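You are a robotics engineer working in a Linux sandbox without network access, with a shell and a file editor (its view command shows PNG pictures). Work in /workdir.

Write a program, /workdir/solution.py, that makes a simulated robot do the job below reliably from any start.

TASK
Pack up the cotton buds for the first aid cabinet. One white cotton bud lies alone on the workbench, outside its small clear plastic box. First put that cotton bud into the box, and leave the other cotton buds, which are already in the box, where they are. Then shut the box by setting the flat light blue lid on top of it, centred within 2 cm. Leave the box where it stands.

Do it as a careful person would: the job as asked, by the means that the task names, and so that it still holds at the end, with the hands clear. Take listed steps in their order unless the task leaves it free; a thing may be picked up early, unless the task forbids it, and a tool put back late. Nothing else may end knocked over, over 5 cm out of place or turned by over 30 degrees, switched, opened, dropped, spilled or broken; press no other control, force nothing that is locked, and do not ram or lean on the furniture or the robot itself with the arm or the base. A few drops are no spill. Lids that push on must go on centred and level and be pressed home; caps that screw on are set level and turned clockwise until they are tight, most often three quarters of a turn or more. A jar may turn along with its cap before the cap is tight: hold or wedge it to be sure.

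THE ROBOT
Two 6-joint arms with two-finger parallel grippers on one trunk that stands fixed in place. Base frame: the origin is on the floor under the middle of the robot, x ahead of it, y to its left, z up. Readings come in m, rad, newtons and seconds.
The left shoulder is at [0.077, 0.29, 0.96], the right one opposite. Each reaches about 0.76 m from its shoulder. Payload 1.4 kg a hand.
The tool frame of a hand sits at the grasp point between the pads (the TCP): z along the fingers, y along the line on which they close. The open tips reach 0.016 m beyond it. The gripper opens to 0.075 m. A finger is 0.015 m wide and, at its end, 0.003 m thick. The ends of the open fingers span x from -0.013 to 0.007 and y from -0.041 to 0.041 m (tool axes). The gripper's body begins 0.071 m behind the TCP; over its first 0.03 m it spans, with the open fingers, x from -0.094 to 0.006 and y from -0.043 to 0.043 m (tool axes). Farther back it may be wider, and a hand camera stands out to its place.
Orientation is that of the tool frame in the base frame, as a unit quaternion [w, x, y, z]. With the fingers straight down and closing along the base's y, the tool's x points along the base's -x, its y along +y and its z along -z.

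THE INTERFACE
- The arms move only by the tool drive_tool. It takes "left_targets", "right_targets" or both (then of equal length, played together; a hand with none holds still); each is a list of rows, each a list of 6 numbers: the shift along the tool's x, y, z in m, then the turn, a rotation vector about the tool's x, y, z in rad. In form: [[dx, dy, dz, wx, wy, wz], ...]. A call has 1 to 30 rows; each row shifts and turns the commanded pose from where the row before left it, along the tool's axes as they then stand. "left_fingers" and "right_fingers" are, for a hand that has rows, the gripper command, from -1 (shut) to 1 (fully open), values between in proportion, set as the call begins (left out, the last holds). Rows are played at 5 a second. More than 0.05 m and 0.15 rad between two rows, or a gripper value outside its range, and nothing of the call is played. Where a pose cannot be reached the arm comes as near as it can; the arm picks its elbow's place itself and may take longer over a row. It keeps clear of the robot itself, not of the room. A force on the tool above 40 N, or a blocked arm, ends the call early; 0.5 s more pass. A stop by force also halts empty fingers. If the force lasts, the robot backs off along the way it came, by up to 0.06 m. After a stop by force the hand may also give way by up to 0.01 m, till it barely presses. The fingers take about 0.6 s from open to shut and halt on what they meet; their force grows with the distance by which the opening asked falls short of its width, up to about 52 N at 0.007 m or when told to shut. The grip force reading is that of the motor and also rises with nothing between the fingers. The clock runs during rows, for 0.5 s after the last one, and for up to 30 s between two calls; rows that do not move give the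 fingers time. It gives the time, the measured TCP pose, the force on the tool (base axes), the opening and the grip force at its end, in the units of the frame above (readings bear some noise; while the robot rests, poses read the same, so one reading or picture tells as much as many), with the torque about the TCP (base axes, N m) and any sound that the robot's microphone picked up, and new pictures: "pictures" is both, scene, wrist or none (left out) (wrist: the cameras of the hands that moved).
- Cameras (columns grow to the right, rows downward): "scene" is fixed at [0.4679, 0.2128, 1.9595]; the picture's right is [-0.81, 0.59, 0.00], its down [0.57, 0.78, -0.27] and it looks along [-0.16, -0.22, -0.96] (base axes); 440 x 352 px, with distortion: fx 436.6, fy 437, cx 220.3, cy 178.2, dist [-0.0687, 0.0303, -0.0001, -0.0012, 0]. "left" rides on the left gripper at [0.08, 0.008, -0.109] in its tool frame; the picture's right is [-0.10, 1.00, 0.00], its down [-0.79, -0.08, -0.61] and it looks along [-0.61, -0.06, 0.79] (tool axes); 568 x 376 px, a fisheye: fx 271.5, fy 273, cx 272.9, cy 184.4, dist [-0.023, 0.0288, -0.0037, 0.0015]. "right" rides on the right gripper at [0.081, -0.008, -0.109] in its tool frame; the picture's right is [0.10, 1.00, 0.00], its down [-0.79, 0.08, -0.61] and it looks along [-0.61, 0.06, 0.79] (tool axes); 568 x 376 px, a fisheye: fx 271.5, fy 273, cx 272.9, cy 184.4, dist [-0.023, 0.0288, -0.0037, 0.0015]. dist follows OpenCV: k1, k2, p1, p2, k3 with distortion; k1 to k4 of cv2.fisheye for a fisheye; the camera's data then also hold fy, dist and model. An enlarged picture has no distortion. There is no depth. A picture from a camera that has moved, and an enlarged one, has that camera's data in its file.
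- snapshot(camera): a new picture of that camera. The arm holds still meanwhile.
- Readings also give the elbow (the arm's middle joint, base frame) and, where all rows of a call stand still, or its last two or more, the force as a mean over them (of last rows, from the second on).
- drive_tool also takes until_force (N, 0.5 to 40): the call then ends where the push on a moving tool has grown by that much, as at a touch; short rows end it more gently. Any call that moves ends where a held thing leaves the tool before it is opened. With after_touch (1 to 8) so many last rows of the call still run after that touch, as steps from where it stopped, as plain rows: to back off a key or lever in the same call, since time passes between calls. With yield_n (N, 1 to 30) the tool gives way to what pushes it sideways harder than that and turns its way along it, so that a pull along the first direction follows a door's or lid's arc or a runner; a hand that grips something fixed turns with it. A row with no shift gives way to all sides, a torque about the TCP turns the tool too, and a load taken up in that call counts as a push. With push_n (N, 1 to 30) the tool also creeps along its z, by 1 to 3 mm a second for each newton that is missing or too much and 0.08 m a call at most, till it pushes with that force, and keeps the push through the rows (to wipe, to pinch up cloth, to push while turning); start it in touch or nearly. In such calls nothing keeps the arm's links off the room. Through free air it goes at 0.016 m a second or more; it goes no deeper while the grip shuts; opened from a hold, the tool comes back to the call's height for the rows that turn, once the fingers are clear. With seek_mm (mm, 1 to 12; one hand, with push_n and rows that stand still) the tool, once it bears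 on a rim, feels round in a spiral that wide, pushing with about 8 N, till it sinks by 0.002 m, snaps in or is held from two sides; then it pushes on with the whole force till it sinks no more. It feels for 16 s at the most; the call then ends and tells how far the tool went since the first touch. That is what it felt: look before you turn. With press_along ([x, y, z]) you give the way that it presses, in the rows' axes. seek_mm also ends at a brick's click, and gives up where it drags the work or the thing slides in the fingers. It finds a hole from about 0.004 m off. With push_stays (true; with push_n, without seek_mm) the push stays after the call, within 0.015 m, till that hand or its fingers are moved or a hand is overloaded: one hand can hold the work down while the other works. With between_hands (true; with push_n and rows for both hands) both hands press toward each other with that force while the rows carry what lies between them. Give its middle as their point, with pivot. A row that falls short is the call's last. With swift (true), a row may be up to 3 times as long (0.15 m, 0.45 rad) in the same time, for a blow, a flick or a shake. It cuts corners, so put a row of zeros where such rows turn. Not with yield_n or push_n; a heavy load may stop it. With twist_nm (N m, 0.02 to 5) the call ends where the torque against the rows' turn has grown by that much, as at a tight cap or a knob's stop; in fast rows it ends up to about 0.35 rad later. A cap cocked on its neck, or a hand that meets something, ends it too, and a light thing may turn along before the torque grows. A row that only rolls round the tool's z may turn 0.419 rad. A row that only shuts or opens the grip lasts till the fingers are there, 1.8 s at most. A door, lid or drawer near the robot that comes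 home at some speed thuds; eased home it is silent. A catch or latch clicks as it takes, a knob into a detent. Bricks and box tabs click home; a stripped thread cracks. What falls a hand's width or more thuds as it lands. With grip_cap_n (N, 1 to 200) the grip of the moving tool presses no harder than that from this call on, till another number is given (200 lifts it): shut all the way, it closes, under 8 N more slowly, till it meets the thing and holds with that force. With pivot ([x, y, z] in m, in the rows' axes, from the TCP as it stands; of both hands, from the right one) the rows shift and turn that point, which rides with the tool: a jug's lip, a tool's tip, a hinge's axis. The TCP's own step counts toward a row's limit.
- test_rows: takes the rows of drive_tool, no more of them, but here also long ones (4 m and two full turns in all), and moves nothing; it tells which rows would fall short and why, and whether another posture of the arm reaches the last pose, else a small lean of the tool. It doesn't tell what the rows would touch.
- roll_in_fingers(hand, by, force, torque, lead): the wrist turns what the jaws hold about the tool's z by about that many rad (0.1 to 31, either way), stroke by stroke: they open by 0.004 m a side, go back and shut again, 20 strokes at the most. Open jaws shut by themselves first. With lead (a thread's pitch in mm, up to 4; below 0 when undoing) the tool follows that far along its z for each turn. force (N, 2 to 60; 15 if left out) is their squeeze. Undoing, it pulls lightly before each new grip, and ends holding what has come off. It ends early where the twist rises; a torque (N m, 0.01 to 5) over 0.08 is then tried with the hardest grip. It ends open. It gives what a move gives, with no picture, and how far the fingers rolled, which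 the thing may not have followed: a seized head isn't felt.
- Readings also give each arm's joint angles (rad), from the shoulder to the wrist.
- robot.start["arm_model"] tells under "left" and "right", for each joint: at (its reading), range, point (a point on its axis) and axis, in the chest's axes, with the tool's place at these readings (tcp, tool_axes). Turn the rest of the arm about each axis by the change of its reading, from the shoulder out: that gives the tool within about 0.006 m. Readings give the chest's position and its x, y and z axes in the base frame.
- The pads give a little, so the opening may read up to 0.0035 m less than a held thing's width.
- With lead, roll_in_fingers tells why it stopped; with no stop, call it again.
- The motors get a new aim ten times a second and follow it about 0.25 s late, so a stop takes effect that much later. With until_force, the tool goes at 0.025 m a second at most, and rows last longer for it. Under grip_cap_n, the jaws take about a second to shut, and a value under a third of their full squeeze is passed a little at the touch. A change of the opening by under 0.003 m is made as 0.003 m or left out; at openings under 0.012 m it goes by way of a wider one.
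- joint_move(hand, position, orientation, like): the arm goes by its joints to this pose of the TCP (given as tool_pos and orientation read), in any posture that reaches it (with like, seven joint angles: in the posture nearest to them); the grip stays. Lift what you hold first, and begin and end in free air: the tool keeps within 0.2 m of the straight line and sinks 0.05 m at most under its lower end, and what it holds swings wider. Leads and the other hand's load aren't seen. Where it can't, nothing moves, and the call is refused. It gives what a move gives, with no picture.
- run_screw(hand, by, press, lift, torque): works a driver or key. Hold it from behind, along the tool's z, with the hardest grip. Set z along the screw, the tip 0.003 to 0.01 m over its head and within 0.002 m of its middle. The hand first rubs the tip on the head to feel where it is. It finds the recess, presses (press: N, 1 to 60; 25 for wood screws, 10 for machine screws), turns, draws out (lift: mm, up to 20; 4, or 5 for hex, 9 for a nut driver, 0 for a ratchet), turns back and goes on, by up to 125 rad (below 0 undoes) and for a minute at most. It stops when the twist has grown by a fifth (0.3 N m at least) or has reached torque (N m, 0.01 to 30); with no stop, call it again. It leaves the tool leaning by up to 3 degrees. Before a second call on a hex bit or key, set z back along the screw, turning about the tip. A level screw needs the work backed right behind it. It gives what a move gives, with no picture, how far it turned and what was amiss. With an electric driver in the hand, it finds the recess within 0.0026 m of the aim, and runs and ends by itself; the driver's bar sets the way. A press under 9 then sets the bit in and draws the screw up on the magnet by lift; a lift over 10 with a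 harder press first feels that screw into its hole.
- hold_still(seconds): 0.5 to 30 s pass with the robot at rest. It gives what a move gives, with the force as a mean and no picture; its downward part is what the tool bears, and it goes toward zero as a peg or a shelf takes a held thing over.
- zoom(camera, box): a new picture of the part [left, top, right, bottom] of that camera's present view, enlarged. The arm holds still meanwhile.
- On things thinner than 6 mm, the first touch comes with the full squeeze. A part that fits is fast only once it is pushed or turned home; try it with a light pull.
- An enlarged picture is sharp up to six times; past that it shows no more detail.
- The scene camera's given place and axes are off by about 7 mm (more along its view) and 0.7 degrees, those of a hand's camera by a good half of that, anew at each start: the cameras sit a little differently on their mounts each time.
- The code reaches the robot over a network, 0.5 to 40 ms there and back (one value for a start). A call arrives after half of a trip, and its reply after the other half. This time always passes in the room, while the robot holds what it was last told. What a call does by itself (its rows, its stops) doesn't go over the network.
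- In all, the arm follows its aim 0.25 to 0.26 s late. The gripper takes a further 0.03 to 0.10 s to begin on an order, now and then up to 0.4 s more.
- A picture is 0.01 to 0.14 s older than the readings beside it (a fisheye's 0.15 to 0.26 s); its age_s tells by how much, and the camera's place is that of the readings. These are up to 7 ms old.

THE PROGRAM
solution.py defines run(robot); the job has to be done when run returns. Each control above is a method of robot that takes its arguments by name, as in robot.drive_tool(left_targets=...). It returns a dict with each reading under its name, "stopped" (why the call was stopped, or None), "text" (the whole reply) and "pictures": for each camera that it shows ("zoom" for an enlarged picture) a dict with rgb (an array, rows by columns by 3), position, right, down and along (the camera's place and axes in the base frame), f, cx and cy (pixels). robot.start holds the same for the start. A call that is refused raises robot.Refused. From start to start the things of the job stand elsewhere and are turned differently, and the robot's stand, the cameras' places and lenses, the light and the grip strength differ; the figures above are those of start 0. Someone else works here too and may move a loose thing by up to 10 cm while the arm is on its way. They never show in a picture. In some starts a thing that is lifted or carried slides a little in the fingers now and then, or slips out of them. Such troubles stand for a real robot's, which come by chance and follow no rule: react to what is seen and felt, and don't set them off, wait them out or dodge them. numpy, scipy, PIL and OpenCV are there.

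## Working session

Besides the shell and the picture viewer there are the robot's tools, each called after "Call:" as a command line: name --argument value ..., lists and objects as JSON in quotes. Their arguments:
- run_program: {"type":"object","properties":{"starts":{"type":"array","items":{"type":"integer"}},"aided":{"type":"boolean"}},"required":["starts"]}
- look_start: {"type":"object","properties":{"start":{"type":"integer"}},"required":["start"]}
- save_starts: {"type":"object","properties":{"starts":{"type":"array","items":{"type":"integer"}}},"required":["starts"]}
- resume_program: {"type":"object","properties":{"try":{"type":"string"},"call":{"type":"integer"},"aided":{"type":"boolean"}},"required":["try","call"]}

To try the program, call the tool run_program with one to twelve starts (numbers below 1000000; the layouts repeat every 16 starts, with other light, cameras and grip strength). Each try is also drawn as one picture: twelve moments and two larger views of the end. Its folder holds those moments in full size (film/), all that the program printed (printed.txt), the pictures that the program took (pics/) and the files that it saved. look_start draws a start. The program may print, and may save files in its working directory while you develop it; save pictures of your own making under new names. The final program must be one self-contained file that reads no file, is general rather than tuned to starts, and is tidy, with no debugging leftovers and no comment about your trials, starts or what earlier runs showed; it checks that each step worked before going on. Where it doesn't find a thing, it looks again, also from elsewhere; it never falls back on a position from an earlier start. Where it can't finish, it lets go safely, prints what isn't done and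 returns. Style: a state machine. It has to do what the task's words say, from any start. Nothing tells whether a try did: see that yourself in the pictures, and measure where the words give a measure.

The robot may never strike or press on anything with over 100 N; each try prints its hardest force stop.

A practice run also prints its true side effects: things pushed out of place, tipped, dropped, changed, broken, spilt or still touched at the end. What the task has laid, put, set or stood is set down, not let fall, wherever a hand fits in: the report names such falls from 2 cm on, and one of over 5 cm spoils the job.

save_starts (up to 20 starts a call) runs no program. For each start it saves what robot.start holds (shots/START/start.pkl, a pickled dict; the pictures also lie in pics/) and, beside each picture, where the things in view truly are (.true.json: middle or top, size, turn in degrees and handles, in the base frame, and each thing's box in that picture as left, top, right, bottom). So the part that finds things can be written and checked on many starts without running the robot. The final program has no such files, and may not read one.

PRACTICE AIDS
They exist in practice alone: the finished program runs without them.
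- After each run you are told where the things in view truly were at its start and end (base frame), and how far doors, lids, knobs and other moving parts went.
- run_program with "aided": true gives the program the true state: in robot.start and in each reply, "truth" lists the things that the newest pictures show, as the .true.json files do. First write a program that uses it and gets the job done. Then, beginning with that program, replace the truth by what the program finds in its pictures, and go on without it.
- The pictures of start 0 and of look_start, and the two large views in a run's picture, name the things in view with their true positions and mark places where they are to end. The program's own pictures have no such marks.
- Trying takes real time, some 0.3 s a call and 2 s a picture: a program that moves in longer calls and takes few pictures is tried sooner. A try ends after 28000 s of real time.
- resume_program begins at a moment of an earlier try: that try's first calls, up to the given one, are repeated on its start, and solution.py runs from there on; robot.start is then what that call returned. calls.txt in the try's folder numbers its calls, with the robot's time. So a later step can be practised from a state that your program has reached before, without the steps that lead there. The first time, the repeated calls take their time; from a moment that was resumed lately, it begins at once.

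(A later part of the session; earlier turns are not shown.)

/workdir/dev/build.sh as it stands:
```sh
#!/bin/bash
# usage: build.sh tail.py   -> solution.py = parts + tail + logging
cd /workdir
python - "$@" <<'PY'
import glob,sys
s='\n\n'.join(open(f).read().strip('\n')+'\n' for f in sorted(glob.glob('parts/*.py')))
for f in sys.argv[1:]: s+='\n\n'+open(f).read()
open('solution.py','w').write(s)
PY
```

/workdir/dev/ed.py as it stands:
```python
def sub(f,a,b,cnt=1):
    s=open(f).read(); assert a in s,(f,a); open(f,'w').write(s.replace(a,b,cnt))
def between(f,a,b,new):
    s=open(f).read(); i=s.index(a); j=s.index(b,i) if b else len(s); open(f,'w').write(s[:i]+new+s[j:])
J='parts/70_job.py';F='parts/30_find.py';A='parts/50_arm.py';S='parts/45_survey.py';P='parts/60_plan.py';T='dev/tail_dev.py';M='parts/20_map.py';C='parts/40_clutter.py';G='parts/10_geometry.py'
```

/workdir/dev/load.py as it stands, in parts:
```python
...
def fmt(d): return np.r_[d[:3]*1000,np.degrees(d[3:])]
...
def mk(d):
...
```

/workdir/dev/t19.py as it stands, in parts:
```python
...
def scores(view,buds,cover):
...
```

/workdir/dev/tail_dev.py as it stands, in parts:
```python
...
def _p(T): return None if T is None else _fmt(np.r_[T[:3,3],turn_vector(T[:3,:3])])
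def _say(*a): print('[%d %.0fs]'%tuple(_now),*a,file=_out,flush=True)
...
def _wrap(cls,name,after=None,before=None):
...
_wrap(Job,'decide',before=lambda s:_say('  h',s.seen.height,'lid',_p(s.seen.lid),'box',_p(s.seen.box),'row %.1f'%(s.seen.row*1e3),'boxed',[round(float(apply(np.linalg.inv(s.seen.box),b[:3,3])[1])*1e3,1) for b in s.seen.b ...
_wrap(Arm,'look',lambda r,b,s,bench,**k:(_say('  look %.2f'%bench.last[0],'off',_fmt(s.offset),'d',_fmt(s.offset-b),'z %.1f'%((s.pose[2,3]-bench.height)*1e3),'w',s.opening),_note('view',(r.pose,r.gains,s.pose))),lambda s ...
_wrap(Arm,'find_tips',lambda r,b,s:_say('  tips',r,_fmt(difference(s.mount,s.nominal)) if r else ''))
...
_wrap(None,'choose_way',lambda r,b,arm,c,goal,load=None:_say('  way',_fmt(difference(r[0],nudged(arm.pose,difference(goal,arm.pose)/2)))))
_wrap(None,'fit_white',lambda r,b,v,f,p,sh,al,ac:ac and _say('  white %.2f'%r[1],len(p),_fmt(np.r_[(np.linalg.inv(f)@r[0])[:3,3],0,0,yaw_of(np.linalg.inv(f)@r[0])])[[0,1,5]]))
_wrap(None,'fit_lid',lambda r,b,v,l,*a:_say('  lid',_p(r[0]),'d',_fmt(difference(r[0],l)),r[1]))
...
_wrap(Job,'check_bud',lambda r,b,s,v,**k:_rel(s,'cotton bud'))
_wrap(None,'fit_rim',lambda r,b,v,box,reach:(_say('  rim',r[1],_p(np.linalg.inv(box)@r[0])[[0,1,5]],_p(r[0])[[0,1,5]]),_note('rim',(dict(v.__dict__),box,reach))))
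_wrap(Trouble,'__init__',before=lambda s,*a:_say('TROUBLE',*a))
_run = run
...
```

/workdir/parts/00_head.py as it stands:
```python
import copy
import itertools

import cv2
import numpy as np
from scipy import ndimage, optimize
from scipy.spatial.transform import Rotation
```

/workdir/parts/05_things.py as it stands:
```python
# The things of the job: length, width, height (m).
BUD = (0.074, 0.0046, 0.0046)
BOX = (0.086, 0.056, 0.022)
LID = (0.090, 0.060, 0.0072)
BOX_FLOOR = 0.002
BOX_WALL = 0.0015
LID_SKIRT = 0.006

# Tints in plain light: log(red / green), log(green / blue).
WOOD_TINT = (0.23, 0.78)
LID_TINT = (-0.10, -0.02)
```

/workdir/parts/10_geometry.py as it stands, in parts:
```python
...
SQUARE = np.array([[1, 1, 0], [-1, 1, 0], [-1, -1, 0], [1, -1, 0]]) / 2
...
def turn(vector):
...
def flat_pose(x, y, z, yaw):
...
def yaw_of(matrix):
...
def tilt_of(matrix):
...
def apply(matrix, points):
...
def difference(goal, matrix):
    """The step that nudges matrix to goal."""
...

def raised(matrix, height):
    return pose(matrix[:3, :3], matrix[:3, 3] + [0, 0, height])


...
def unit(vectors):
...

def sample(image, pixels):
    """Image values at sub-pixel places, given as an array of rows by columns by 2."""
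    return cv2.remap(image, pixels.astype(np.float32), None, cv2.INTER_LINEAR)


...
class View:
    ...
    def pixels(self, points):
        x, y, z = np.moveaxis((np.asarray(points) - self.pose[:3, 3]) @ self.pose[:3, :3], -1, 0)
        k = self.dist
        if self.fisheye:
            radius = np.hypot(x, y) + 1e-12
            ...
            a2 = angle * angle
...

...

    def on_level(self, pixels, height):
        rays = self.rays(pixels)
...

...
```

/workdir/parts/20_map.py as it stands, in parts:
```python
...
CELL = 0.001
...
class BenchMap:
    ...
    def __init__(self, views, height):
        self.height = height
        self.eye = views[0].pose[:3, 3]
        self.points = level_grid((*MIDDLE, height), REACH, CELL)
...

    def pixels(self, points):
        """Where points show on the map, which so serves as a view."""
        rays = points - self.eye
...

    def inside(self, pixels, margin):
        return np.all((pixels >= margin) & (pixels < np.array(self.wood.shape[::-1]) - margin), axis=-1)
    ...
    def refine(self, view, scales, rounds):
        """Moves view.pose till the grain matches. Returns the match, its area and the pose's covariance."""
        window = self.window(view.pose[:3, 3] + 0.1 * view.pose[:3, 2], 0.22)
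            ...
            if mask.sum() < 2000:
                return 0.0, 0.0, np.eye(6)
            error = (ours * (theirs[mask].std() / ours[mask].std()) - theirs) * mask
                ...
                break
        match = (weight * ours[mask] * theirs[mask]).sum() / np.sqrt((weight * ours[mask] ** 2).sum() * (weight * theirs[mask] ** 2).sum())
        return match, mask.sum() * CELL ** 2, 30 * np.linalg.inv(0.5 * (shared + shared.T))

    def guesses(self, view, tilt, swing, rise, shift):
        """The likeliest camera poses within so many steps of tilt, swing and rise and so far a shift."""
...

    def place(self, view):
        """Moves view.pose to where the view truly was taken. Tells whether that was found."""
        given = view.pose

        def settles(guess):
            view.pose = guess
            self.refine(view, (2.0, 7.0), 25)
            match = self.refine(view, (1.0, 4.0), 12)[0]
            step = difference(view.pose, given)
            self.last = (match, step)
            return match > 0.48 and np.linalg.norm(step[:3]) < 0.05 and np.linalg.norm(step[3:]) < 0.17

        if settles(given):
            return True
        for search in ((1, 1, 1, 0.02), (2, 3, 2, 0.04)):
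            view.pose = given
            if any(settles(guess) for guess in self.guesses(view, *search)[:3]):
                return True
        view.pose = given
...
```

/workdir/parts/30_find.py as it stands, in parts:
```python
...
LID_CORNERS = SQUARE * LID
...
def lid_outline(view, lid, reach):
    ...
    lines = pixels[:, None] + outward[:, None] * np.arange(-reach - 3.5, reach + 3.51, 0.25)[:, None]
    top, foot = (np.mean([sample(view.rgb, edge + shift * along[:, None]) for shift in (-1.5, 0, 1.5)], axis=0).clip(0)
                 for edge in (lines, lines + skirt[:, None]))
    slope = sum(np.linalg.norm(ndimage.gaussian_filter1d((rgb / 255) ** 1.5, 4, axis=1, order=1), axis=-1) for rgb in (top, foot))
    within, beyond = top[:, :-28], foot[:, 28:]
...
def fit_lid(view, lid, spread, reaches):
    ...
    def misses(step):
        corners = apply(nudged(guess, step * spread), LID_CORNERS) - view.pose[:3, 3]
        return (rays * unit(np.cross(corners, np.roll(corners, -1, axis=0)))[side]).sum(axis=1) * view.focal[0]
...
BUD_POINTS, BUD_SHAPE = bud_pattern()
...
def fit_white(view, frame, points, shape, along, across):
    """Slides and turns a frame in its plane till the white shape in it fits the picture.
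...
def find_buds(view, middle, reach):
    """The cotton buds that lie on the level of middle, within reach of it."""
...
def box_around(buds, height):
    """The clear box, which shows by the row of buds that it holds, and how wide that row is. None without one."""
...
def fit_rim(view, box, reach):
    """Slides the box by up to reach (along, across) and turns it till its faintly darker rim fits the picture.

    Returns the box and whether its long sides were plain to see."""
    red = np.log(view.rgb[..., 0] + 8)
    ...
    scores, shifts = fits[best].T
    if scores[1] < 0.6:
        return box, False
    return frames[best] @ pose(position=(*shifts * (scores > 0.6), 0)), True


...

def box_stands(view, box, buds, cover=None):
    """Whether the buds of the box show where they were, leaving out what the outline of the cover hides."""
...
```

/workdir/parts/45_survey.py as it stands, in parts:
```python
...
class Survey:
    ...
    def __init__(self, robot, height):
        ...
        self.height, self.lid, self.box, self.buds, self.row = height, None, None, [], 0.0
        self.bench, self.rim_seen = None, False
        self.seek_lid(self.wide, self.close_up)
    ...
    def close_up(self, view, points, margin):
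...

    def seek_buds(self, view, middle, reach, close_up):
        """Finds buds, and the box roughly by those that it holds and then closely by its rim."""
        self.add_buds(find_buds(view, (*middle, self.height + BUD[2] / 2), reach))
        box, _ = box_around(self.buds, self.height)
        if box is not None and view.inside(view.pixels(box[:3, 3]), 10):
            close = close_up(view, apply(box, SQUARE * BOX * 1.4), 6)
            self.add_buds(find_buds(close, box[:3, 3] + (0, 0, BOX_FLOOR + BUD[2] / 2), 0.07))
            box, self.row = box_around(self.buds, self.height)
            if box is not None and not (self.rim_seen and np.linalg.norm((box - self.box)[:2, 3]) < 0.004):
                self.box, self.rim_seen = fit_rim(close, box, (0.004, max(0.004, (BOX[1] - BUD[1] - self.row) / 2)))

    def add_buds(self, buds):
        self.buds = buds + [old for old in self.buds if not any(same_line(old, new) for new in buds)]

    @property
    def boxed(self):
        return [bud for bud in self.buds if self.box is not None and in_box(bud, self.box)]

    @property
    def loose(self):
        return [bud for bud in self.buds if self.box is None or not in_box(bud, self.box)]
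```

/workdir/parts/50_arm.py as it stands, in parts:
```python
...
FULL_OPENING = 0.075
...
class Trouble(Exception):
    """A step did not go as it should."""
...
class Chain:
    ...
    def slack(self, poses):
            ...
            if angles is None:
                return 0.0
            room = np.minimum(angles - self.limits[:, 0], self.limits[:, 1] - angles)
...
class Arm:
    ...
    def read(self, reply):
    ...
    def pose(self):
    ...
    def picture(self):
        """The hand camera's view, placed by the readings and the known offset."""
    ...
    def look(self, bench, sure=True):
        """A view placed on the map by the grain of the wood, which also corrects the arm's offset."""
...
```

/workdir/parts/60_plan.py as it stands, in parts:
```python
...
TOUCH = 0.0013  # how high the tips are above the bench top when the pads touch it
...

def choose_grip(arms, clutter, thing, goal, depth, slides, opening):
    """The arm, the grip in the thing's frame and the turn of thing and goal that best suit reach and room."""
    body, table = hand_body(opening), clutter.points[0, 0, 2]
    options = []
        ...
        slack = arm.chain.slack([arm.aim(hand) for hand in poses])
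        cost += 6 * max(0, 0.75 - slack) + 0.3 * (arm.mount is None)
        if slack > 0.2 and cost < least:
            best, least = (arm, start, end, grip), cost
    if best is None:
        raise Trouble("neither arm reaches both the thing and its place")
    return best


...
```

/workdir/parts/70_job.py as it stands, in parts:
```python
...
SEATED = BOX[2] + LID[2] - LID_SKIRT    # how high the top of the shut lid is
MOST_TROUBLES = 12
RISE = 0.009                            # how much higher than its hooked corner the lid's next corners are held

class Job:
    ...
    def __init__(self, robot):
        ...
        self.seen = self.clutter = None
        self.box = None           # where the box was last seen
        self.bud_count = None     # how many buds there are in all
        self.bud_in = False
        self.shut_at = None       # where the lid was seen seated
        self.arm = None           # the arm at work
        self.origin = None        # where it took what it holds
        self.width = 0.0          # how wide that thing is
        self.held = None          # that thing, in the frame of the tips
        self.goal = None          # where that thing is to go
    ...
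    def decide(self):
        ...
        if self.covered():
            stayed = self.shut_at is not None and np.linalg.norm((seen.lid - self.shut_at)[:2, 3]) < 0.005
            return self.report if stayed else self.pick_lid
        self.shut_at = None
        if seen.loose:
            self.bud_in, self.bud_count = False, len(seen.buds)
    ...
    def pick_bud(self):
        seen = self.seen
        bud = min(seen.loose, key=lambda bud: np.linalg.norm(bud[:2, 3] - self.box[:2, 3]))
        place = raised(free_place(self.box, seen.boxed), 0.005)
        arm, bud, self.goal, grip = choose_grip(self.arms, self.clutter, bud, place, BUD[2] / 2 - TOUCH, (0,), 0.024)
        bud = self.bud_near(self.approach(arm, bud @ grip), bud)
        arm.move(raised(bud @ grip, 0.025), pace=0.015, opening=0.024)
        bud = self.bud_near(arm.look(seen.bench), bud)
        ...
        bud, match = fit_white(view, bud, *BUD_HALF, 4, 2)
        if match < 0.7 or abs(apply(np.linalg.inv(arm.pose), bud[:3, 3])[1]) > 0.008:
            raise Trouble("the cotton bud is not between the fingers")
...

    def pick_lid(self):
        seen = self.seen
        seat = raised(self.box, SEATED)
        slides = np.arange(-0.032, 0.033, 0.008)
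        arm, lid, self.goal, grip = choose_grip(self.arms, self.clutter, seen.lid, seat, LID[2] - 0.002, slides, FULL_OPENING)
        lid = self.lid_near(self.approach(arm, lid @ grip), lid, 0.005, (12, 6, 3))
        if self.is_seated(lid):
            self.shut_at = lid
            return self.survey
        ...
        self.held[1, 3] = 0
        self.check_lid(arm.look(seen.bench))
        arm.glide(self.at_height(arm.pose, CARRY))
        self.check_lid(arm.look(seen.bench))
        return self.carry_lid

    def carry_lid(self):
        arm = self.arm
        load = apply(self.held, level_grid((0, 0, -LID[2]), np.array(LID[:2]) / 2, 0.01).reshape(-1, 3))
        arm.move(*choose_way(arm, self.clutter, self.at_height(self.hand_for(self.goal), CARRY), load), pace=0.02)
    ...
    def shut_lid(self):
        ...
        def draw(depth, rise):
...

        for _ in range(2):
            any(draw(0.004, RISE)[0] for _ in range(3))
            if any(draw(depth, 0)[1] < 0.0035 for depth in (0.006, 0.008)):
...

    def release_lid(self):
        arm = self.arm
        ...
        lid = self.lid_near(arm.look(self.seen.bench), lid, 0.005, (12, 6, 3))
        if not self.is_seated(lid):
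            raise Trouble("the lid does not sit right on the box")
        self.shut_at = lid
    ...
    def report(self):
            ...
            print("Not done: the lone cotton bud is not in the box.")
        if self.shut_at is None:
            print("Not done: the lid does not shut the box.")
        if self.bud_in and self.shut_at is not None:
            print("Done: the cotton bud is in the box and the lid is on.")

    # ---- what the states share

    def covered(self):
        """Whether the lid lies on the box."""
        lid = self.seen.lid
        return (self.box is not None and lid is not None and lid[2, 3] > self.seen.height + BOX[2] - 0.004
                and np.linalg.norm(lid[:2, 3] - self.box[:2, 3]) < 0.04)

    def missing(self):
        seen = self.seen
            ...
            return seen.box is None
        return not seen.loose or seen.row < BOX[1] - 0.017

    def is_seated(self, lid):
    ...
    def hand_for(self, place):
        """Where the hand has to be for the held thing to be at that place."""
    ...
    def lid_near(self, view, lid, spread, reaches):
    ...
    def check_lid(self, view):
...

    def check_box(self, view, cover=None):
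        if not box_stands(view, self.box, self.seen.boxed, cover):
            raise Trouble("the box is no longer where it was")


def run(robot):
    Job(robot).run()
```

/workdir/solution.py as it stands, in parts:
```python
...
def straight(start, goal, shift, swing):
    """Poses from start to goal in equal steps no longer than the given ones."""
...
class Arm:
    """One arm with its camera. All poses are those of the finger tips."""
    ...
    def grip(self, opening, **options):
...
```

```bash
cd /workdir && cp -r parts /tmp/parts_014 && python - <<'EOF'
exec(open('dev/ed.py').read())
sub('parts/00_head.py','import copy\n','')
# geometry
sub(G,'''def sample(image, pixels):
    """Image values at sub-pixel places, given as an array of rows by columns by 2."""
    return cv2.remap(image, pixels.astype(np.float32), None, cv2.INTER_LINEAR)
''','''def sample(image, pixels, border=cv2.BORDER_CONSTANT):
    """Image values at sub-pixel places, given as an array of rows by columns by 2."""
    return cv2.remap(image, pixels.astype(np.float32), None, cv2.INTER_LINEAR, borderMode=border)
''')
sub(G,'''def raised(matrix, height):''','''def apart(one, other):
    """The level distance between two poses."""
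    return np.linalg.norm((one - other)[:2, 3])


def raised(matrix, height):''')
sub(G,'''    def pixels(self, points):
        x, y, z =''','''    @property
    def eye(self):
        return self.pose[:3, 3]

    def pixels(self, points):
        x, y, z =''')
between(G,'    def on_level(','    def inside(','')
sub(G,'''        x, y, z = np.moveaxis((np.asarray(points) - self.pose[:3, 3]) @''','''        x, y, z = np.moveaxis((np.asarray(points) - self.eye) @''')
# map
between(M,'    def place(self, view):',None,'''    def place(self, view):
        """Moves view.pose to where the view truly was taken. Tells whether that was found."""
        given = view.pose
        found, best = None, 0.38
        for search in (None, (1, 1, 1, 0.02), (2, 3, 2, 0.04)):
            view.pose = given
            for guess in [given] if search is None else self.guesses(view, *search)[:3]:
                view.pose = guess
                self.refine(view, (2.0, 7.0), 25)
                match = self.refine(view, (1.0, 4.0), 12)
                step = difference(view.pose, given)
                if match > best and np.linalg.norm(step[:3]) < 0.05 and np.linalg.norm(step[3:]) < 0.17:
                    found, best = view.pose, match
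                if best > 0.5:
                    return True
        view.pose = given if found is None else found
        return found is not None
''')
sub(M,'''Returns the match, its area and the pose's covariance."""''','''Returns the match, which is 1 at best."""''')
sub(M,"return 0.0, 0.0, np.eye(6)","return 0.0")
sub(M,'''        match = (weight * ours[mask] * theirs[mask]).sum() / np.sqrt((weight * ours[mask] ** 2).sum() * (weight * theirs[mask] ** 2).sum())
        return match, mask.sum() * CELL ** 2, 30 * np.linalg.inv(0.5 * (shared + shared.T))
''','''        return unit(np.sqrt(weight) * ours[mask]) @ unit(np.sqrt(weight) * theirs[mask])
''')
s=open(M).read().replace('view.pose[:3, 3]','view.eye').replace('views[0].pose[:3, 3]','views[0].eye');open(M,'w').write(s)
sub(T,"bench.last[0]","_match[0]")
sub(T,"_wrap(Arm,'look'","_match=[0]\n_wrap(BenchMap,'refine',lambda r,b,*a:_match.__setitem__(0,r))\n_wrap(Arm,'look'")
# find
sub(F,'''    top, foot = (np.mean([sample(view.rgb, edge + shift * along[:, None]) for shift in (-1.5, 0, 1.5)], axis=0).clip(0)
                 for edge in (lines, lines + skirt[:, None]))
''','''    top, foot = (np.mean([sample(view.rgb, edge + shift * along[:, None], cv2.BORDER_REPLICATE) for shift in (-1.5, 0, 1.5)],
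                         axis=0).clip(0) for edge in (lines, lines + skirt[:, None]))
''')
sub(F,"- view.pose[:3, 3]","- view.eye")
sub(F,'''    """Slides the box by up to reach (along, across) and turns it till its faintly darker rim fits the picture.

    Returns the box and whether its long sides were plain to see."""''','''    """The box slid by up to reach (along, across) and turned till its faintly darker rim fits the picture."""''')
sub(F,'''    if scores[1] < 0.6:
        return box, False
    return frames[best] @ pose(position=(*shifts * (scores > 0.6), 0)), True
''','''    return box if scores[1] < 0.6 else frames[best] @ pose(position=(*shifts * (scores > 0.6), 0))
''')
sub(T,"_say('  rim',r[1],_p(np.linalg.inv(box)@r[0])[[0,1,5]],_p(r[0])[[0,1,5]])","_say('  rim',_p(np.linalg.inv(box)@r)[[0,1,5]],_p(r)[[0,1,5]])")
between(F,'def box_stands(',None,'''def box_stands(view, buds, cover=None):
    """Whether the buds of the box show where they were, leaving out what the outline of the cover hides."""
    matches = []
    for bud in buds:
        clear = np.ones(len(BUD_POINTS), bool)
        if cover is not None:
            outline = cv2.convexHull(view.pixels(cover).astype(np.float32))
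            clear = np.array([cv2.pointPolygonTest(outline, pixel, True) < -4
                              for pixel in view.pixels(apply(bud, BUD_POINTS)).tolist()])
        if clear.mean() > 0.1:
            found, match = fit_white(view, bud, BUD_POINTS[clear], BUD_SHAPE[clear], 2, 1)
            matches.append(match * (apart(found, bud) < 0.005))
    return bool(matches) and np.percentile(matches, 25) > 0.3


def rested(bud, eye, height, box, lid):
    """A bud that is seen from the eye, as it lies on what is beneath it: the bench top, the lid or the box's walls."""
    along, slopes = np.linspace(-0.5, 0.5, 149) * BUD[0], np.linspace(-0.7, 0.7, 141)
    for _ in range(3):
        points = apply(bud, np.outer(along, (1, 0, 0)))
        ground = np.full(len(along), height)
        if box is not None:
            within = (np.array(BOX[:2]) / 2 - np.abs(apply(np.linalg.inv(box), points)[:, :2])).min(axis=1)
            ground += np.select([within > BOX_WALL, within > 0], [BOX_FLOOR + BUD[2] / 2, BOX[2]])
        if lid is not None:
            local = apply(np.linalg.inv(lid), points)
            ground = np.where(np.all(np.abs(local[:, :2]) < np.array(LID[:2]) / 2, axis=1), points[:, 2] - local[:, 2], ground)
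        middles = (ground - np.outer(slopes, along)).max(axis=1) + BUD[2] / 2
        best = (middles + 1e-4 * np.abs(slopes)).argmin()
        rays = points[[0, -1]] - eye
        ends = eye + rays * ((middles[best] + slopes[best] * along[[0, -1]] - eye[2]) / rays[:, 2])[:, None]
        way = unit(ends[1] - ends[0])
        bud = flat_pose(*ends.mean(axis=0), np.arctan2(way[1], way[0])) @ pose(turn([0, -np.arcsin(way[2]), 0]))
    return bud
''')
# survey
sub(S,"self.bench, self.rim_seen = None, False","self.bench = None")
between(S,'    def seek_buds(','    def add_buds(','''    def seek_buds(self, view, middle, reach, close_up):
        """Finds buds, and the box by the row that it holds and by its rim, as far as that row leaves it play."""
        self.add_buds(find_buds(view, (*middle, self.height + BUD[2] / 2), reach))
        box, _ = box_around(self.buds, self.height)
        if box is not None and view.inside(view.pixels(box[:3, 3]), 10):
            close = close_up(view, apply(box, SQUARE * BOX * 1.4), 6)
            self.add_buds(find_buds(close, box[:3, 3] + (0, 0, BOX_FLOOR + BUD[2] / 2), 0.07))
            box, self.row = box_around(self.buds, self.height)
            if box is not None:
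                play = max(0.001, (FULL_ROW - self.row) / 2)
                self.box = fit_rim(close, box, (min(play, 0.004), play))

''')
sub('parts/05_things.py','LID_SKIRT = 0.006\n','LID_SKIRT = 0.006\nFULL_ROW = BOX[1] - 2 * (BOX_WALL + BUD[1])    # between the outer buds of a row that fills the box\n')
EOF
sed -n 1,200p parts/45_survey.py | tail -32
```

```text
        if lid is None:
            return
        close = close_up(view, apply(lid, LID_BLOCK), 12)
        lid, sides = fit_lid(close, lid, (0.02, 0.02, 0.05, 1e-5, 1e-5, 0.1), (20, 6, 3))
        if known and (abs(lid[2, 3] - self.height - LID[2]) > 0.003 or np.sort(sides)[1] < 0.6):
            lid, sides = fit_lid(close, lid, (0.01, 0.01, 0.01, 0.1, 0.1, 0.1), (20, 10, 6, 3))
        if np.sort(sides)[1] > 0.3:
            self.lid = lid
            self.height = self.height if known else lid[2, 3] - LID[2]

    def seek_buds(self, view, middle, reach, close_up):
        """Finds buds, and the box by the row that it holds and by its rim, as far as that row leaves it play."""
        self.add_buds(find_buds(view, (*middle, self.height + BUD[2] / 2), reach))
        box, _ = box_around(self.buds, self.height)
        if box is not None and view.inside(view.pixels(box[:3, 3]), 10):
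            close = close_up(view, apply(box, SQUARE * BOX * 1.4), 6)
            self.add_buds(find_buds(close, box[:3, 3] + (0, 0, BOX_FLOOR + BUD[2] / 2), 0.07))
            box, self.row = box_around(self.buds, self.height)
            if box is not None:
                play = max(0.001, (FULL_ROW - self.row) / 2)
                self.box = fit_rim(close, box, (min(play, 0.004), play))

    def add_buds(self, buds):
        self.buds = buds + [old for old in self.buds if not any(same_line(old, new) for new in buds)]

    @property
    def boxed(self):
        return [bud for bud in self.buds if self.box is not None and in_box(bud, self.box)]

    @property
    def loose(self):
        return [bud for bud in self.buds if self.box is None or not in_box(bud, self.box)]
```

```bash
cd /workdir && python - <<'EOF'
exec(open('dev/ed.py').read())
sub(S,'''                self.box = fit_rim(close, box, (min(play, 0.004), play))
''','''                self.box = fit_rim(close, box, (min(play, 0.004), play))
        loose, self.buds = self.loose, self.boxed
        for bud in reversed(loose):
            self.add_buds([rested(bud, view.eye, self.height, self.box, self.lid)])
''')
sub(P,'''def choose_grip(arms, clutter, thing, goal, depth, slides, opening):
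    """The arm, the grip in the thing's frame and the turn of thing and goal that best suit reach and room."""
''','''def choose_grip(arms, clutter, thing, goal, depth, slides, opening, tried):
    """The arm, the grip in the thing's frame and the turn of thing and goal that best suit reach and room.

    The choice is added to those tried; one that keeps coming back makes way for another."""
''')
sub(P,'''        cost += 6 * max(0, 0.75 - slack) + 0.3 * (arm.mount is None)
''','''        repeats = sum(other is arm and np.linalg.norm(difference(hand, place)[3:]) < 0.13 for other, hand in tried)
        cost += 6 * max(0, 0.75 - slack) + 0.3 * (arm.mount is None) + 0.5 * max(0, repeats - 1)
''')
sub(P,'''        raise Trouble("neither arm reaches both the thing and its place")
''','''        raise Trouble("neither arm reaches both the thing and its place")
    tried.append((best[0], best[2] @ best[3]))
''')
sub(J,'''MOST_TROUBLES = 12
''','''BUD_OPENING = 0.016
MOST_TROUBLES = 12
MOST_SEATINGS = 3
MOST_PUSH = 0.012                       # how far the box may give way before the lid is just left lying on it
''')
sub(J,'''        self.box = None           # where the box was last seen
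''','''        self.box = None           # where the box was last seen
        self.box_home = None      # where it stood when the lid first came
        self.doubted = None       # where it was expected when a hand camera missed it
        self.lid_home = None      # where the lid last lay on the bench
''')
sub(J,'''        self.shut_at = None       # where the lid was seen seated
''','''        self.seatings = 0
        self.shut_at = None       # where the lid was left on the box
        self.tried = []           # the grips chosen for the thing in hand
''')
sub(J,"stayed = self.shut_at is not None and np.linalg.norm((seen.lid - self.shut_at)[:2, 3]) < 0.005\n            return self.report if stayed else self.pick_lid\n        self.shut_at = None\n",
"if self.shut_at is not None and apart(seen.lid, self.shut_at) < 0.005:\n                return self.report\n            self.shut_at = None\n            return self.pick_lid\n        self.shut_at = None\n")
sub(J,"key=lambda bud: np.linalg.norm(bud[:2, 3] - self.box[:2, 3]))","key=lambda bud: apart(bud, self.box))")
sub(J,'''        arm, bud, self.goal, grip = choose_grip(self.arms, self.clutter, bud, place, BUD[2] / 2 - TOUCH, (0,), 0.024)
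''','''        depth = BUD[2] / 2 - TOUCH
        arm, bud, self.goal, grip = choose_grip(self.arms, self.clutter, bud, place, depth, [0], BUD_OPENING, self.tried)
''')
sub(J,"pace=0.015, opening=0.024)","pace=0.015, opening=BUD_OPENING)")
sub(J,"bud[:3, 3])[1]) > 0.008:","bud[:3, 3])[1]) > 0.006:")
sub(J,'''        self.origin = None
        self.bud_in = True
''','''        self.origin, self.tried, self.bud_in = None, [], True
''')
between(J,'    def pick_lid(self):','        lid = self.lid_near(self.approach','''    def pick_lid(self):
        """Takes the lid for the box. If it lies badly on the box, it is laid aside first."""
        seen = self.seen
        aside = self.covered() and self.lid_home is not None
        place = self.lid_home if aside else raised(self.box, SEATED)
        depth, slides = LID[2] - 0.002, np.arange(-0.032, 0.033, 0.008)
        arm, lid, self.goal, grip = choose_grip(self.arms, self.clutter, seen.lid, place, depth, slides, FULL_OPENING, self.tried)
''')
sub(J,'''        self.check_lid(arm.look(seen.bench))
        return self.carry_lid
''','''        self.check_lid(arm.look(seen.bench))
        if aside:
            self.origin = self.hand_for(self.goal)
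            return self.recover
        if tilt_of(lid) < 0.05:
            self.lid_home = lid
        return self.carry_lid
''')
between(J,'        for _ in range(2):\n            any(draw','    def release_lid','''        self.seatings += 1
        self.box_home = self.box if self.box_home is None else self.box_home
        for _ in range(2):
            for _ in range(3):
                snug, _ = draw(0.004, RISE)
                if snug:
                    break
            for depth in (0.006, 0.008):
                _, proud = draw(depth, 0)
                if proud < 0.0035:
                    return self.release_lid
            if apart(arm.pose @ self.held, self.box_home) > MOST_PUSH:
                self.seatings = MOST_SEATINGS
                break
        if self.seatings < MOST_SEATINGS:
            raise Trouble("the lid does not go down over the box")
        return self.release_lid

''')
sub(J,"        if not self.is_seated(lid):\n            raise Trouble(\"the lid does not sit","        if not self.is_seated(lid) and self.seatings < MOST_SEATINGS:\n            raise Trouble(\"the lid does not sit")
between(J,'        if self.shut_at is None:\n            print','    # ---- what the states share','''        if self.shut_at is None:
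            print("Not done: the lid does not shut the box.")
        elif not self.is_seated(self.shut_at):
            print("Not quite done: the lid lies on the box, but its skirt is not down all round.")
        elif self.bud_in:
            print("Done: the cotton bud is in the box and the lid is on.")

''')
between(J,'    def covered(self):','    def missing(self):','''    def covered(self):
        """Whether the lid lies or leans on the box."""
        lid = self.seen.lid
        return (self.box is not None and lid is not None and apart(lid, self.box) < 0.085
                and apply(lid, LID_CORNERS)[:, 2].max() > self.seen.height + BOX[2] - 0.004)

''')
sub(J,"seen.row < BOX[1] - 0.017","seen.row < FULL_ROW - BUD[1]")
between(J,'    def check_box(self','def run(robot)','''    def check_box(self, view, cover=None):
        """A box that was missed before and then found unmoved is merely hard to see from here."""
        if self.doubted is not None and apart(self.doubted, self.box) < 0.003:
            return
        if not box_stands(view, self.seen.boxed, cover):
            self.doubted = self.box
            raise Trouble("the box is no longer where it was")


''')
sub(T,"ac and _say('  white","ac and (al!=2 or ac!=1) and _say('  white")
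sub(T,"_wrap(Trouble,","_wrap(None,'box_stands',lambda r,b,*a:_say('  stands',r))\n_wrap(Trouble,")
EOF
grep -n "covered()" parts/70_job.py
cat > dev/t27.py <<'EOF'
exec(open('dev/load.py').read())
for run,v,box,buds,cover in pickle.load(open('dev/stands.pkl','rb')):
    t=time.time(); print(run[9:],box_stands(mk(v),buds,cover),'%.1f'%(time.time()-t),end='; ')
box=flat_pose(.43,-.12,.78,np.pi/2);lid=flat_pose(.457,.007,.7872,0);eye=np.array([.47,.21,1.96])
print()
for x,y,yaw in((.42,.1,-1),(.43,.007,-1.4),(.43,.05,-1.4),(.43,-.06,-1.5),(.43,-.09,-1.5),(.43,-.12,0)):
    r=rested(flat_pose(x,y,.7823,yaw),eye,.78,box,lid); print(fmt(np.r_[r[:3,3],0,np.arcsin(r[2,0]),yaw_of(r)]))
EOF
python dev/t27.py; python dev/t_lid.py 2>&1 | tail -8
```

```text
79:        if not self.covered():
84:        if self.covered():
148:        aside = self.covered() and self.lid_home is not None
274:        if seen.lid is None or self.covered():
start1 True 0.2; start1 True 0.2; start10 True 0.2; start10 True 0.2; start11 True 0.2; start11 True 0.2; start2 True 0.2; start2 True 0.2; start3 True 0.2; start3 True 0.2; start5 True 0.2; start5 True 0.2; start5 True 0.2; start5 True 0.2; start6 True 0.2; start6 True 0.2; start9 True 0.2; start9 True 0.2; 
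[420.  100.  782.3   0.    0.  -57.3]
[430.24   8.24 789.5    0.     0.   -80.21]
[430.15  50.86 787.48   0.     8.05 -79.76]
[430.54 -55.95 798.8    0.    14.48 -85.2 ]
[430.68 -85.7  801.18   0.   -22.73 -87.19]
[ 430.75 -113.84  804.3     0.      0.      0.  ]
117 [ 0.05  0.5   0.15  0.   -0.   -0.1 ] [1.   0.93 0.93 0.87] held [-0.42 -0.34 -3.27  0.02  2.36 -0.25] conv 0.04
121 [ 0.06  0.32  0.18  0.02  0.05 -0.04] [1. 1. 1. 1.] held [ 9.63  2.53 14.25  1.18  1.11 -0.25] conv 0.04
12 [ 0.24  0.23 -1.    0.    0.    0.01] [1. 1. 1. 1.] [1. 1. 1. 1.]
8 [ 0.    0.   -0.01 -0.    0.   -0.  ] [1. 1. 1. 1.] [1. 1. 1. 1.]
7 [-0.39  0.29 -2.22  0.   -0.   -0.01] [1.   1.   0.93 0.47] [1.   1.   0.93 0.47]
4 [ 0.34 -0.16 -0.73  0.   -0.   -0.01] [1. 1. 1. 1.] [1. 1. 1. 1.]
13 [-0.03  0.3  -0.79  0.   -0.    0.02] [1. 1. 1. 1.] [1. 1. 1. 1.]
27 [-0.    0.14 -0.37  0.   -0.    0.05] [1. 1. 1. 1.] [1. 1. 1. 1.]
```

```bash
cd /workdir && cat > dev/tail_drop.py <<'EOF'

_DROPS={(457,7):('bud',0.125),(469,-6):('bud',0.05),(541,116):('bud',0.022),(523,99):('lid',0.03),(490,68):('lid',0.06),(453,-1):('lid',0.008)}
_pending=[None];_armed=[None]
def _arm_drop(s,what):
    if _pending[0] is None:
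        t=s.robot.start['truth'];t=t if isinstance(t,list) else t['things']
        c=[x for x in t if x['name']=='cotton bud box lid'][0]['centre']
        _pending[0]=_DROPS.get((round(c[0]*1000),round(c[1]*1000)),False)
    if _pending[0] and _pending[0][0]==what: _armed[0]=_pending[0][1];_pending[0]=False
_wrap(Job,'lay_bud',before=lambda s:_arm_drop(s,'bud'))
_wrap(Job,'carry_lid',before=lambda s:_arm_drop(s,'lid'))
_move=Arm.move
def _dropping(s,*goals,**k):
    if _armed[0] is None: return _move(s,*goals,**k)
    d,_armed[0]=_armed[0],None
    way=[s.pose]
    for g in goals: way+=straight(way[-1],g,0.002,0.05)
    n=[i for i,p in enumerate(way) if apart(p,way[-1])<=d][0]
    _move(s,*(way[:n:10]+[way[n]]),**k)
    s.robot.drive_tool(**{s.side+'_targets':[[0]*6]*3,s.side+'_fingers':2*(s.opening+0.012)/0.075-1})
    s.grip(0)
    raise Trouble('DROPPED on purpose')
Arm.move=_dropping
EOF
dev/build.sh dev/tail_dev.py dev/tail_drop.py; python -c "import ast;ast.parse(open('solution.py').read())"; python -m pyflakes solution.py 2>&1 | head
```

```text
python3.13: No module named pyflakes
```

Call:
run_program --starts '[15,0,12,13,14,7,5,6]' --aided true

```text
start 15: the program ran to its end; ended at 475 s after 451 calls; force stops 0; side effects: none; picture: runs/016_start15/film.png
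truly, at the start (base frame, m): cotton bud middle [0.42, 0.1, 0.782], turned -60.0 degrees; cotton bud box middle [0.43, -0.12, 0.791], turned -90.0 degrees; cotton bud box lid middle [0.457, 0.007, 0.784], turned 0.0 degrees; cotton bud middle [0.409, -0.12, 0.784], turned -90.0 degrees; cotton bud middle [0.415, -0.122, 0.784], turned -90.0 degrees; cotton bud middle [0.421, -0.118, 0.784], turned -90.0 degrees; cotton bud middle [0.433, -0.121, 0.784], turned -90.0 degrees; cotton bud middle [0.439, -0.118, 0.784], turned -90.0 degrees; cotton bud middle [0.445, -0.122, 0.784], turned -90.0 degrees; cotton bud middle [0.451, -0.119, 0.784], turned -90.0 degrees; bandage roll middle [0.54, -0.135, 0.805]; bandage roll middle [0.53, -0.06, 0.805]; spare shelf middle [0.43, 0.63, 0.789], turned -89.0 degrees; wax tin middle [0.52, 0.3, 0.797], turned -90.0 degrees; lid middle [0.65, -0.08, 0.87], turned -90.0 degrees; pill bottle middle [0.65, -0.08, 0.828], turned -90.0 degrees
truly, at the end (base frame, m): cotton bud middle [0.421, -0.144, 0.815], turned 18.0 degrees; cotton bud box middle [0.43, -0.112, 0.791], turned -92.0 degrees; cotton bud box lid middle [0.434, -0.111, 0.805], turned 88.0 degrees; spare shelf middle [0.43, 0.63, 0.789], turned -89.0 degrees; wax tin middle [0.52, 0.3, 0.797], turned -90.0 degrees; wax applicator middle [0.49, 0.17, 0.807], turned -90.0 degrees; cotton bud middle [0.409, -0.111, 0.784], turned -92.0 degrees; cotton bud middle [0.415, -0.113, 0.784], turned -92.0 degrees
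Trouble: DROPPED on purpose
Trouble: the cotton bud is no longer where it was
Trouble: the cotton bud is no longer where it was
Trouble: the cotton bud is no longer where it was
Trouble: the lid does not go down over the box
Trouble: the cotton bud is no longer where it was
Trouble: the lid does not go down over the box
Trouble: the cotton bud is no longer where it was
Trouble: the cotton bud is no longer where it was
Trouble: the cotton bud is no longer where it was
Trouble: the cotton bud is no longer where it was
Not quite done: the lid lies on the box, but its skirt is not down all round.

start 0: the program ran to its end; ended at 155 s after 155 calls; force stops 0; side effects: none; picture: runs/016_start0/film.png
truly, at the start (base frame, m): cotton bud middle [0.42, 0.1, 0.782], turned -60.0 degrees; cotton bud box middle [0.43, -0.12, 0.791], turned -90.0 degrees; cotton bud box lid middle [0.469, -0.006, 0.784], turned 0.0 degrees; wax applicator middle [0.49, 0.17, 0.807], turned -90.0 degrees; cotton bud middle [0.409, -0.12, 0.784], turned -90.0 degrees; cotton bud middle [0.415, -0.122, 0.784], turned -90.0 degrees; cotton bud middle [0.421, -0.118, 0.784], turned -90.0 degrees; cotton bud middle [0.433, -0.121, 0.784], turned -90.0 degrees; cotton bud middle [0.439, -0.118, 0.784], turned -90.0 degrees; cotton bud middle [0.445, -0.122, 0.784], turned -90.0 degrees; cotton bud middle [0.451, -0.119, 0.784], turned -90.0 degrees; wax tin middle [0.52, 0.3, 0.797], turned -90.0 degrees; bandage roll middle [0.53, -0.06, 0.805]; bandage roll middle [0.54, -0.135, 0.805]; box of gauze pads middle [0.65, 0.11, 0.832], turned -96.0 degrees; box of gauze pads middle [0.67, 0.22, 0.832], turned -82.0 degrees
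truly, at the end (base frame, m): cotton bud middle [0.451, -0.072, 0.8], turned -70.0 degrees; cotton bud box middle [0.441, -0.13, 0.791], turned -89.0 degrees; cotton bud box lid middle [0.44, -0.131, 0.804], turned -90.0 degrees; spare shelf middle [0.43, 0.63, 0.789], turned -89.0 degrees; wax tin middle [0.52, 0.3, 0.797], turned -90.0 degrees; wax applicator middle [0.49, 0.17, 0.807], turned -90.0 degrees; cotton bud middle [0.42, -0.13, 0.784], turned -89.0 degrees; cotton bud middle [0.426, -0.132, 0.784], turned -89.0 degrees
Trouble: the cotton bud is no longer where it was
Trouble: DROPPED on purpose
Trouble: the cotton bud is no longer where it was
Not quite done: the lid lies on the box, but its skirt is not down all round.

start 12: the program ran to its end; ended at 381 s after 354 calls; force stops 0; side effects: none; picture: runs/016_start12/film.png
truly, at the start (base frame, m): cotton bud middle [0.42, 0.15, 0.782], turned -60.0 degrees; cotton bud box middle [0.43, -0.07, 0.791], turned -90.0 degrees; cotton bud box lid middle [0.541, 0.116, 0.784], turned 0.0 degrees; wax applicator middle [0.49, 0.22, 0.807], turned -90.0 degrees; cotton bud middle [0.409, -0.07, 0.784], turned -90.0 degrees; cotton bud middle [0.415, -0.072, 0.784], turned -90.0 degrees; cotton bud middle [0.421, -0.068, 0.784], turned -90.0 degrees; cotton bud middle [0.433, -0.071, 0.784], turned -90.0 degrees; cotton bud middle [0.439, -0.068, 0.784], turned -90.0 degrees; cotton bud middle [0.445, -0.072, 0.784], turned -90.0 degrees; cotton bud middle [0.451, -0.069, 0.784], turned -90.0 degrees; bandage roll middle [0.53, -0.01, 0.805]; wax tin middle [0.52, 0.35, 0.797], turned -90.0 degrees; bandage roll middle [0.54, -0.085, 0.805]; box of gauze pads middle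 [0.65, 0.16, 0.832], turned -96.0 degrees; lid middle [0.65, -0.03, 0.87], turned -90.0 degrees
truly, at the end (base frame, m): cotton bud middle [0.418, -0.045, 0.798], turned -76.0 degrees; cotton bud box middle [0.425, -0.07, 0.791], turned -87.0 degrees; cotton bud box lid middle [0.542, 0.114, 0.784], turned 1.0 degrees; spare shelf middle [0.43, 0.68, 0.789], turned -89.0 degrees; wax tin middle [0.52, 0.35, 0.797], turned -90.0 degrees; wax applicator middle [0.49, 0.22, 0.807], turned -90.0 degrees
Trouble: the cotton bud is no longer where it was
Trouble: DROPPED on purpose
Trouble: the cotton bud is not between the fingers
Trouble: the lid does not go down over the box
Trouble: neither arm reaches both the thing and its place
Trouble: the cotton bud is not between the fingers
Trouble: the cotton bud is no longer where it was
Trouble: the cotton bud is not between the fingers
Trouble: the lid does not go down over the box
Trouble: the cotton bud is no longer where it was
Trouble: the cotton bud is not between the fingers
Trouble: the cotton bud is no longer where it was
Not done: the lone cotton bud is not in the box.
Not done: the lid does not shut the box.

start 13: the program ran to its end; ended at 312 s after 267 calls; force stops 0; side effects: none; picture: runs/016_start13/film.png
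truly, at the start (base frame, m): cotton bud middle [0.42, 0.1, 0.782], turned -60.0 degrees; cotton bud box middle [0.43, -0.12, 0.791], turned -90.0 degrees; cotton bud box lid middle [0.523, 0.099, 0.784], turned 0.0 degrees; cotton bud middle [0.409, -0.12, 0.784], turned -90.0 degrees; cotton bud middle [0.415, -0.122, 0.784], turned -90.0 degrees; cotton bud middle [0.421, -0.118, 0.784], turned -90.0 degrees; cotton bud middle [0.433, -0.121, 0.784], turned -90.0 degrees; cotton bud middle [0.439, -0.118, 0.784], turned -90.0 degrees; cotton bud middle [0.445, -0.122, 0.784], turned -90.0 degrees; cotton bud middle [0.451, -0.119, 0.784], turned -90.0 degrees; wax applicator middle [0.49, 0.17, 0.807], turned -90.0 degrees; bandage roll middle [0.53, -0.06, 0.805]; bandage roll middle [0.54, -0.135, 0.805]; wax tin middle [0.52, 0.3, 0.797], turned -90.0 degrees; lid middle [0.65, -0.08, 0.87], turned -90.0 degrees; pill bottle middle [0.65, -0.08, 0.828], turned -90.0 degrees
truly, at the end (base frame, m): cotton bud box middle [0.437, -0.13, 0.791], turned -90.0 degrees; cotton bud box lid middle [0.437, -0.131, 0.8], turned -90.0 degrees; spare shelf middle [0.43, 0.63, 0.789], turned -89.0 degrees; wax tin middle [0.52, 0.3, 0.797], turned -90.0 degrees; wax applicator middle [0.49, 0.17, 0.807], turned -90.0 degrees; cotton bud middle [0.416, -0.13, 0.784], turned -90.0 degrees; cotton bud middle [0.428, -0.128, 0.784], turned -90.0 degrees; cotton bud middle [0.446, -0.129, 0.784], turned -90.0 degrees; cotton bud middle [0.458, -0.13, 0.784], turned -90.0 degrees
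Trouble: DROPPED on purpose
Trouble: the box is no longer where it was
Done: the cotton bud is in the box and the lid is on.

start 14: the program ran to its end; ended at 612 s after 575 calls; force stops 0; side effects: none; picture: runs/016_start14/film.png
truly, at the start (base frame, m): cotton bud middle [0.37, 0.1, 0.782], turned -60.0 degrees; cotton bud box middle [0.38, -0.12, 0.791], turned -90.0 degrees; cotton bud box lid middle [0.49, 0.068, 0.784], turned 0.0 degrees; cotton bud middle [0.359, -0.12, 0.784], turned -90.0 degrees; cotton bud middle [0.365, -0.122, 0.784], turned -90.0 degrees; cotton bud middle [0.371, -0.118, 0.784], turned -90.0 degrees; cotton bud middle [0.383, -0.121, 0.784], turned -90.0 degrees; cotton bud middle [0.389, -0.118, 0.784], turned -90.0 degrees; cotton bud middle [0.395, -0.122, 0.784], turned -90.0 degrees; cotton bud middle [0.401, -0.119, 0.784], turned -90.0 degrees; bandage roll middle [0.49, -0.135, 0.805]; bandage roll middle [0.48, -0.06, 0.805]; spare shelf middle [0.38, 0.63, 0.789], turned -89.0 degrees; lid middle [0.6, -0.08, 0.87], turned -90.0 degrees; wax tin middle [0.47, 0.3, 0.797], turned -90.0 degrees; pill bottle middle [0.6, -0.08, 0.828], turned -90.0 degrees
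truly, at the end (base frame, m): cotton bud middle [0.378, -0.122, 0.784], turned -91.0 degrees; cotton bud box middle [0.38, -0.123, 0.791], turned -92.0 degrees; cotton bud box lid middle [0.38, -0.123, 0.8], turned -92.0 degrees; spare shelf middle [0.38, 0.63, 0.789], turned -89.0 degrees; wax tin middle [0.47, 0.3, 0.797], turned -90.0 degrees; hinge middle [0.602, 0.526, 0.783], turned -80.0 degrees; wax applicator middle [0.44, 0.17, 0.807], turned -90.0 degrees; brass screw middle [0.608, 0.42, 0.786], turned -42.0 degrees; brass screw middle [0.607, 0.391, 0.786], turned 67.0 degrees; cotton bud middle [0.365, -0.124, 0.784], turned -91.0 degrees; cotton bud middle [0.359, -0.123, 0.784], turned -91.0 degrees; brass screw middle [0.601, 0.364, 0.786], turned 176.0 degrees; cotton bud middle [0.371, -0.121, 0.784], turned -91.0 degrees; cotton bud middle [0.383, -0.124, 0.784], turned -91.0 degrees; cotton bud middle [0.395, -0.125, 0.784], turned -91.0 degrees; cotton bud middle [0.389, -0.122, 0.784], turned -91.0 degrees
Trouble: DROPPED on purpose
Trouble: the box is not to be seen
Trouble: the box is not to be seen
Trouble: the box is not to be seen
Trouble: the box is not to be seen
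Trouble: the box is not to be seen
Trouble: the box is not to be seen
Trouble: the box is not to be seen
Trouble: the box is not to be seen
Trouble: the box is not to be seen
Trouble: the box is not to be seen
Trouble: the box is not to be seen
Done: the cotton bud is in the box and the lid is on.

start 7: the program ran to its end; ended at 195 s after 183 calls; force stops 0; side effects: aid bandage roll was pushed out of place; picture: runs/016_start7/film.png
truly, at the start (base frame, m): cotton bud middle [0.37, 0.1, 0.782], turned -60.0 degrees; cotton bud box middle [0.38, -0.12, 0.791], turned -90.0 degrees; cotton bud box lid middle [0.453, -0.001, 0.784], turned 0.0 degrees; cotton bud middle [0.359, -0.12, 0.784], turned -90.0 degrees; cotton bud middle [0.365, -0.122, 0.784], turned -90.0 degrees; cotton bud middle [0.371, -0.118, 0.784], turned -90.0 degrees; cotton bud middle [0.383, -0.121, 0.784], turned -90.0 degrees; cotton bud middle [0.389, -0.118, 0.784], turned -90.0 degrees; cotton bud middle [0.395, -0.122, 0.784], turned -90.0 degrees; cotton bud middle [0.401, -0.119, 0.784], turned -90.0 degrees; wax applicator middle [0.44, 0.17, 0.807], turned -90.0 degrees; bandage roll middle [0.49, -0.135, 0.805]; bandage roll middle [0.48, -0.06, 0.805]; wax tin middle [0.47, 0.3, 0.797], turned -90.0 degrees; box of gauze pads middle [0.6, 0.11, 0.832], turned -96.0 degrees; lid middle [0.6, -0.08, 0.87], turned -90.0 degrees
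truly, at the end (base frame, m): cotton bud box middle [0.375, -0.125, 0.791], turned -87.0 degrees; cotton bud box lid middle [0.374, -0.124, 0.8], turned -87.0 degrees; spare shelf middle [0.38, 0.63, 0.789], turned -89.0 degrees; wax tin middle [0.47, 0.3, 0.797], turned -90.0 degrees; wax applicator middle [0.44, 0.17, 0.807], turned -90.0 degrees; hinge middle [0.602, 0.526, 0.783], turned -80.0 degrees; screw tin middle [0.62, 0.39, 0.79], turned -98.0 degrees; hinge middle [0.6, 0.616, 0.783], turned -90.0 degrees; cotton bud middle [0.366, -0.123, 0.784], turned -88.0 degrees; cotton bud middle [0.384, -0.122, 0.784], turned -88.0 degrees
Trouble: DROPPED on purpose
Done: the cotton bud is in the box and the lid is on.

start 5: the program ran to its end; ended at 119 s after 116 calls; force stops 0; side effects: none; picture: runs/016_start5/film.png
truly, at the start (base frame, m): cotton bud middle [0.42, 0.15, 0.782], turned -60.0 degrees; cotton bud box middle [0.43, -0.07, 0.791], turned -90.0 degrees; cotton bud box lid middle [0.455, 0.05, 0.784], turned 0.0 degrees; cotton bud middle [0.409, -0.07, 0.784], turned -90.0 degrees; cotton bud middle [0.415, -0.071, 0.784], turned -90.0 degrees; cotton bud middle [0.421, -0.068, 0.784], turned -90.0 degrees; cotton bud middle [0.433, -0.07, 0.784], turned -90.0 degrees; cotton bud middle [0.439, -0.068, 0.784], turned -90.0 degrees; cotton bud middle [0.445, -0.072, 0.784], turned -90.0 degrees; cotton bud middle [0.451, -0.069, 0.784], turned -90.0 degrees; spare shelf middle [0.43, 0.68, 0.789], turned -89.0 degrees; bandage roll middle [0.54, -0.085, 0.805]; bandage roll middle [0.53, -0.01, 0.805]; wax tin middle [0.52, 0.35, 0.797], turned -90.0 degrees; wax applicator middle [0.49, 0.22, 0.807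], turned -90.0 degrees; lid middle [0.65, -0.03, 0.87], turned -90.0 degrees
truly, at the end (base frame, m): cotton bud middle [0.425, -0.071, 0.784], turned -91.0 degrees; cotton bud box middle [0.428, -0.07, 0.791], turned -90.0 degrees; cotton bud box lid middle [0.427, -0.069, 0.8], turned 90.0 degrees; spare shelf middle [0.43, 0.68, 0.789], turned -89.0 degrees; wax tin middle [0.52, 0.35, 0.797], turned -90.0 degrees; wax applicator middle [0.49, 0.22, 0.807], turned -90.0 degrees
Done: the cotton bud is in the box and the lid is on.

start 6: the program ran to its end; ended at 113 s after 114 calls; force stops 0; side effects: none; picture: runs/016_start6/film.png
truly, at the start (base frame, m): cotton bud middle [0.42, 0.1, 0.782], turned -60.0 degrees; cotton bud box middle [0.43, -0.12, 0.791], turned -90.0 degrees; cotton bud box lid middle [0.537, 0.06, 0.784], turned 0.0 degrees; cotton bud middle [0.409, -0.12, 0.784], turned -90.0 degrees; cotton bud middle [0.415, -0.122, 0.784], turned -90.0 degrees; cotton bud middle [0.421, -0.118, 0.784], turned -90.0 degrees; cotton bud middle [0.433, -0.121, 0.784], turned -90.0 degrees; cotton bud middle [0.439, -0.118, 0.784], turned -90.0 degrees; cotton bud middle [0.445, -0.122, 0.784], turned -90.0 degrees; cotton bud middle [0.451, -0.119, 0.784], turned -90.0 degrees; bandage roll middle [0.54, -0.135, 0.805]; bandage roll middle [0.53, -0.06, 0.805]; spare shelf middle [0.43, 0.63, 0.789], turned -89.0 degrees; wax tin middle [0.52, 0.3, 0.797], turned -90.0 degrees; lid middle [0.65, -0.08, 0.87], turned -90.0 degrees; pill bottle middle [0.65, -0.08, 0.828], turned -90.0 degrees
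truly, at the end (base frame, m): cotton bud middle [0.429, -0.123, 0.784], turned -91.0 degrees; cotton bud box middle [0.432, -0.121, 0.791], turned -90.0 degrees; cotton bud box lid middle [0.432, -0.122, 0.8], turned -90.0 degrees; spare shelf middle [0.43, 0.63, 0.789], turned -89.0 degrees; wax tin middle [0.52, 0.3, 0.797], turned -90.0 degrees; wax applicator middle [0.49, 0.17, 0.807], turned -90.0 degrees; cotton bud middle [0.411, -0.121, 0.784], turned -90.0 degrees; cotton bud middle [0.417, -0.123, 0.784], turned -90.0 degrees; hinge middle [0.652, 0.526, 0.783], turned -80.0 degrees
Done: the cotton bud is in the box and the lid is on.
```

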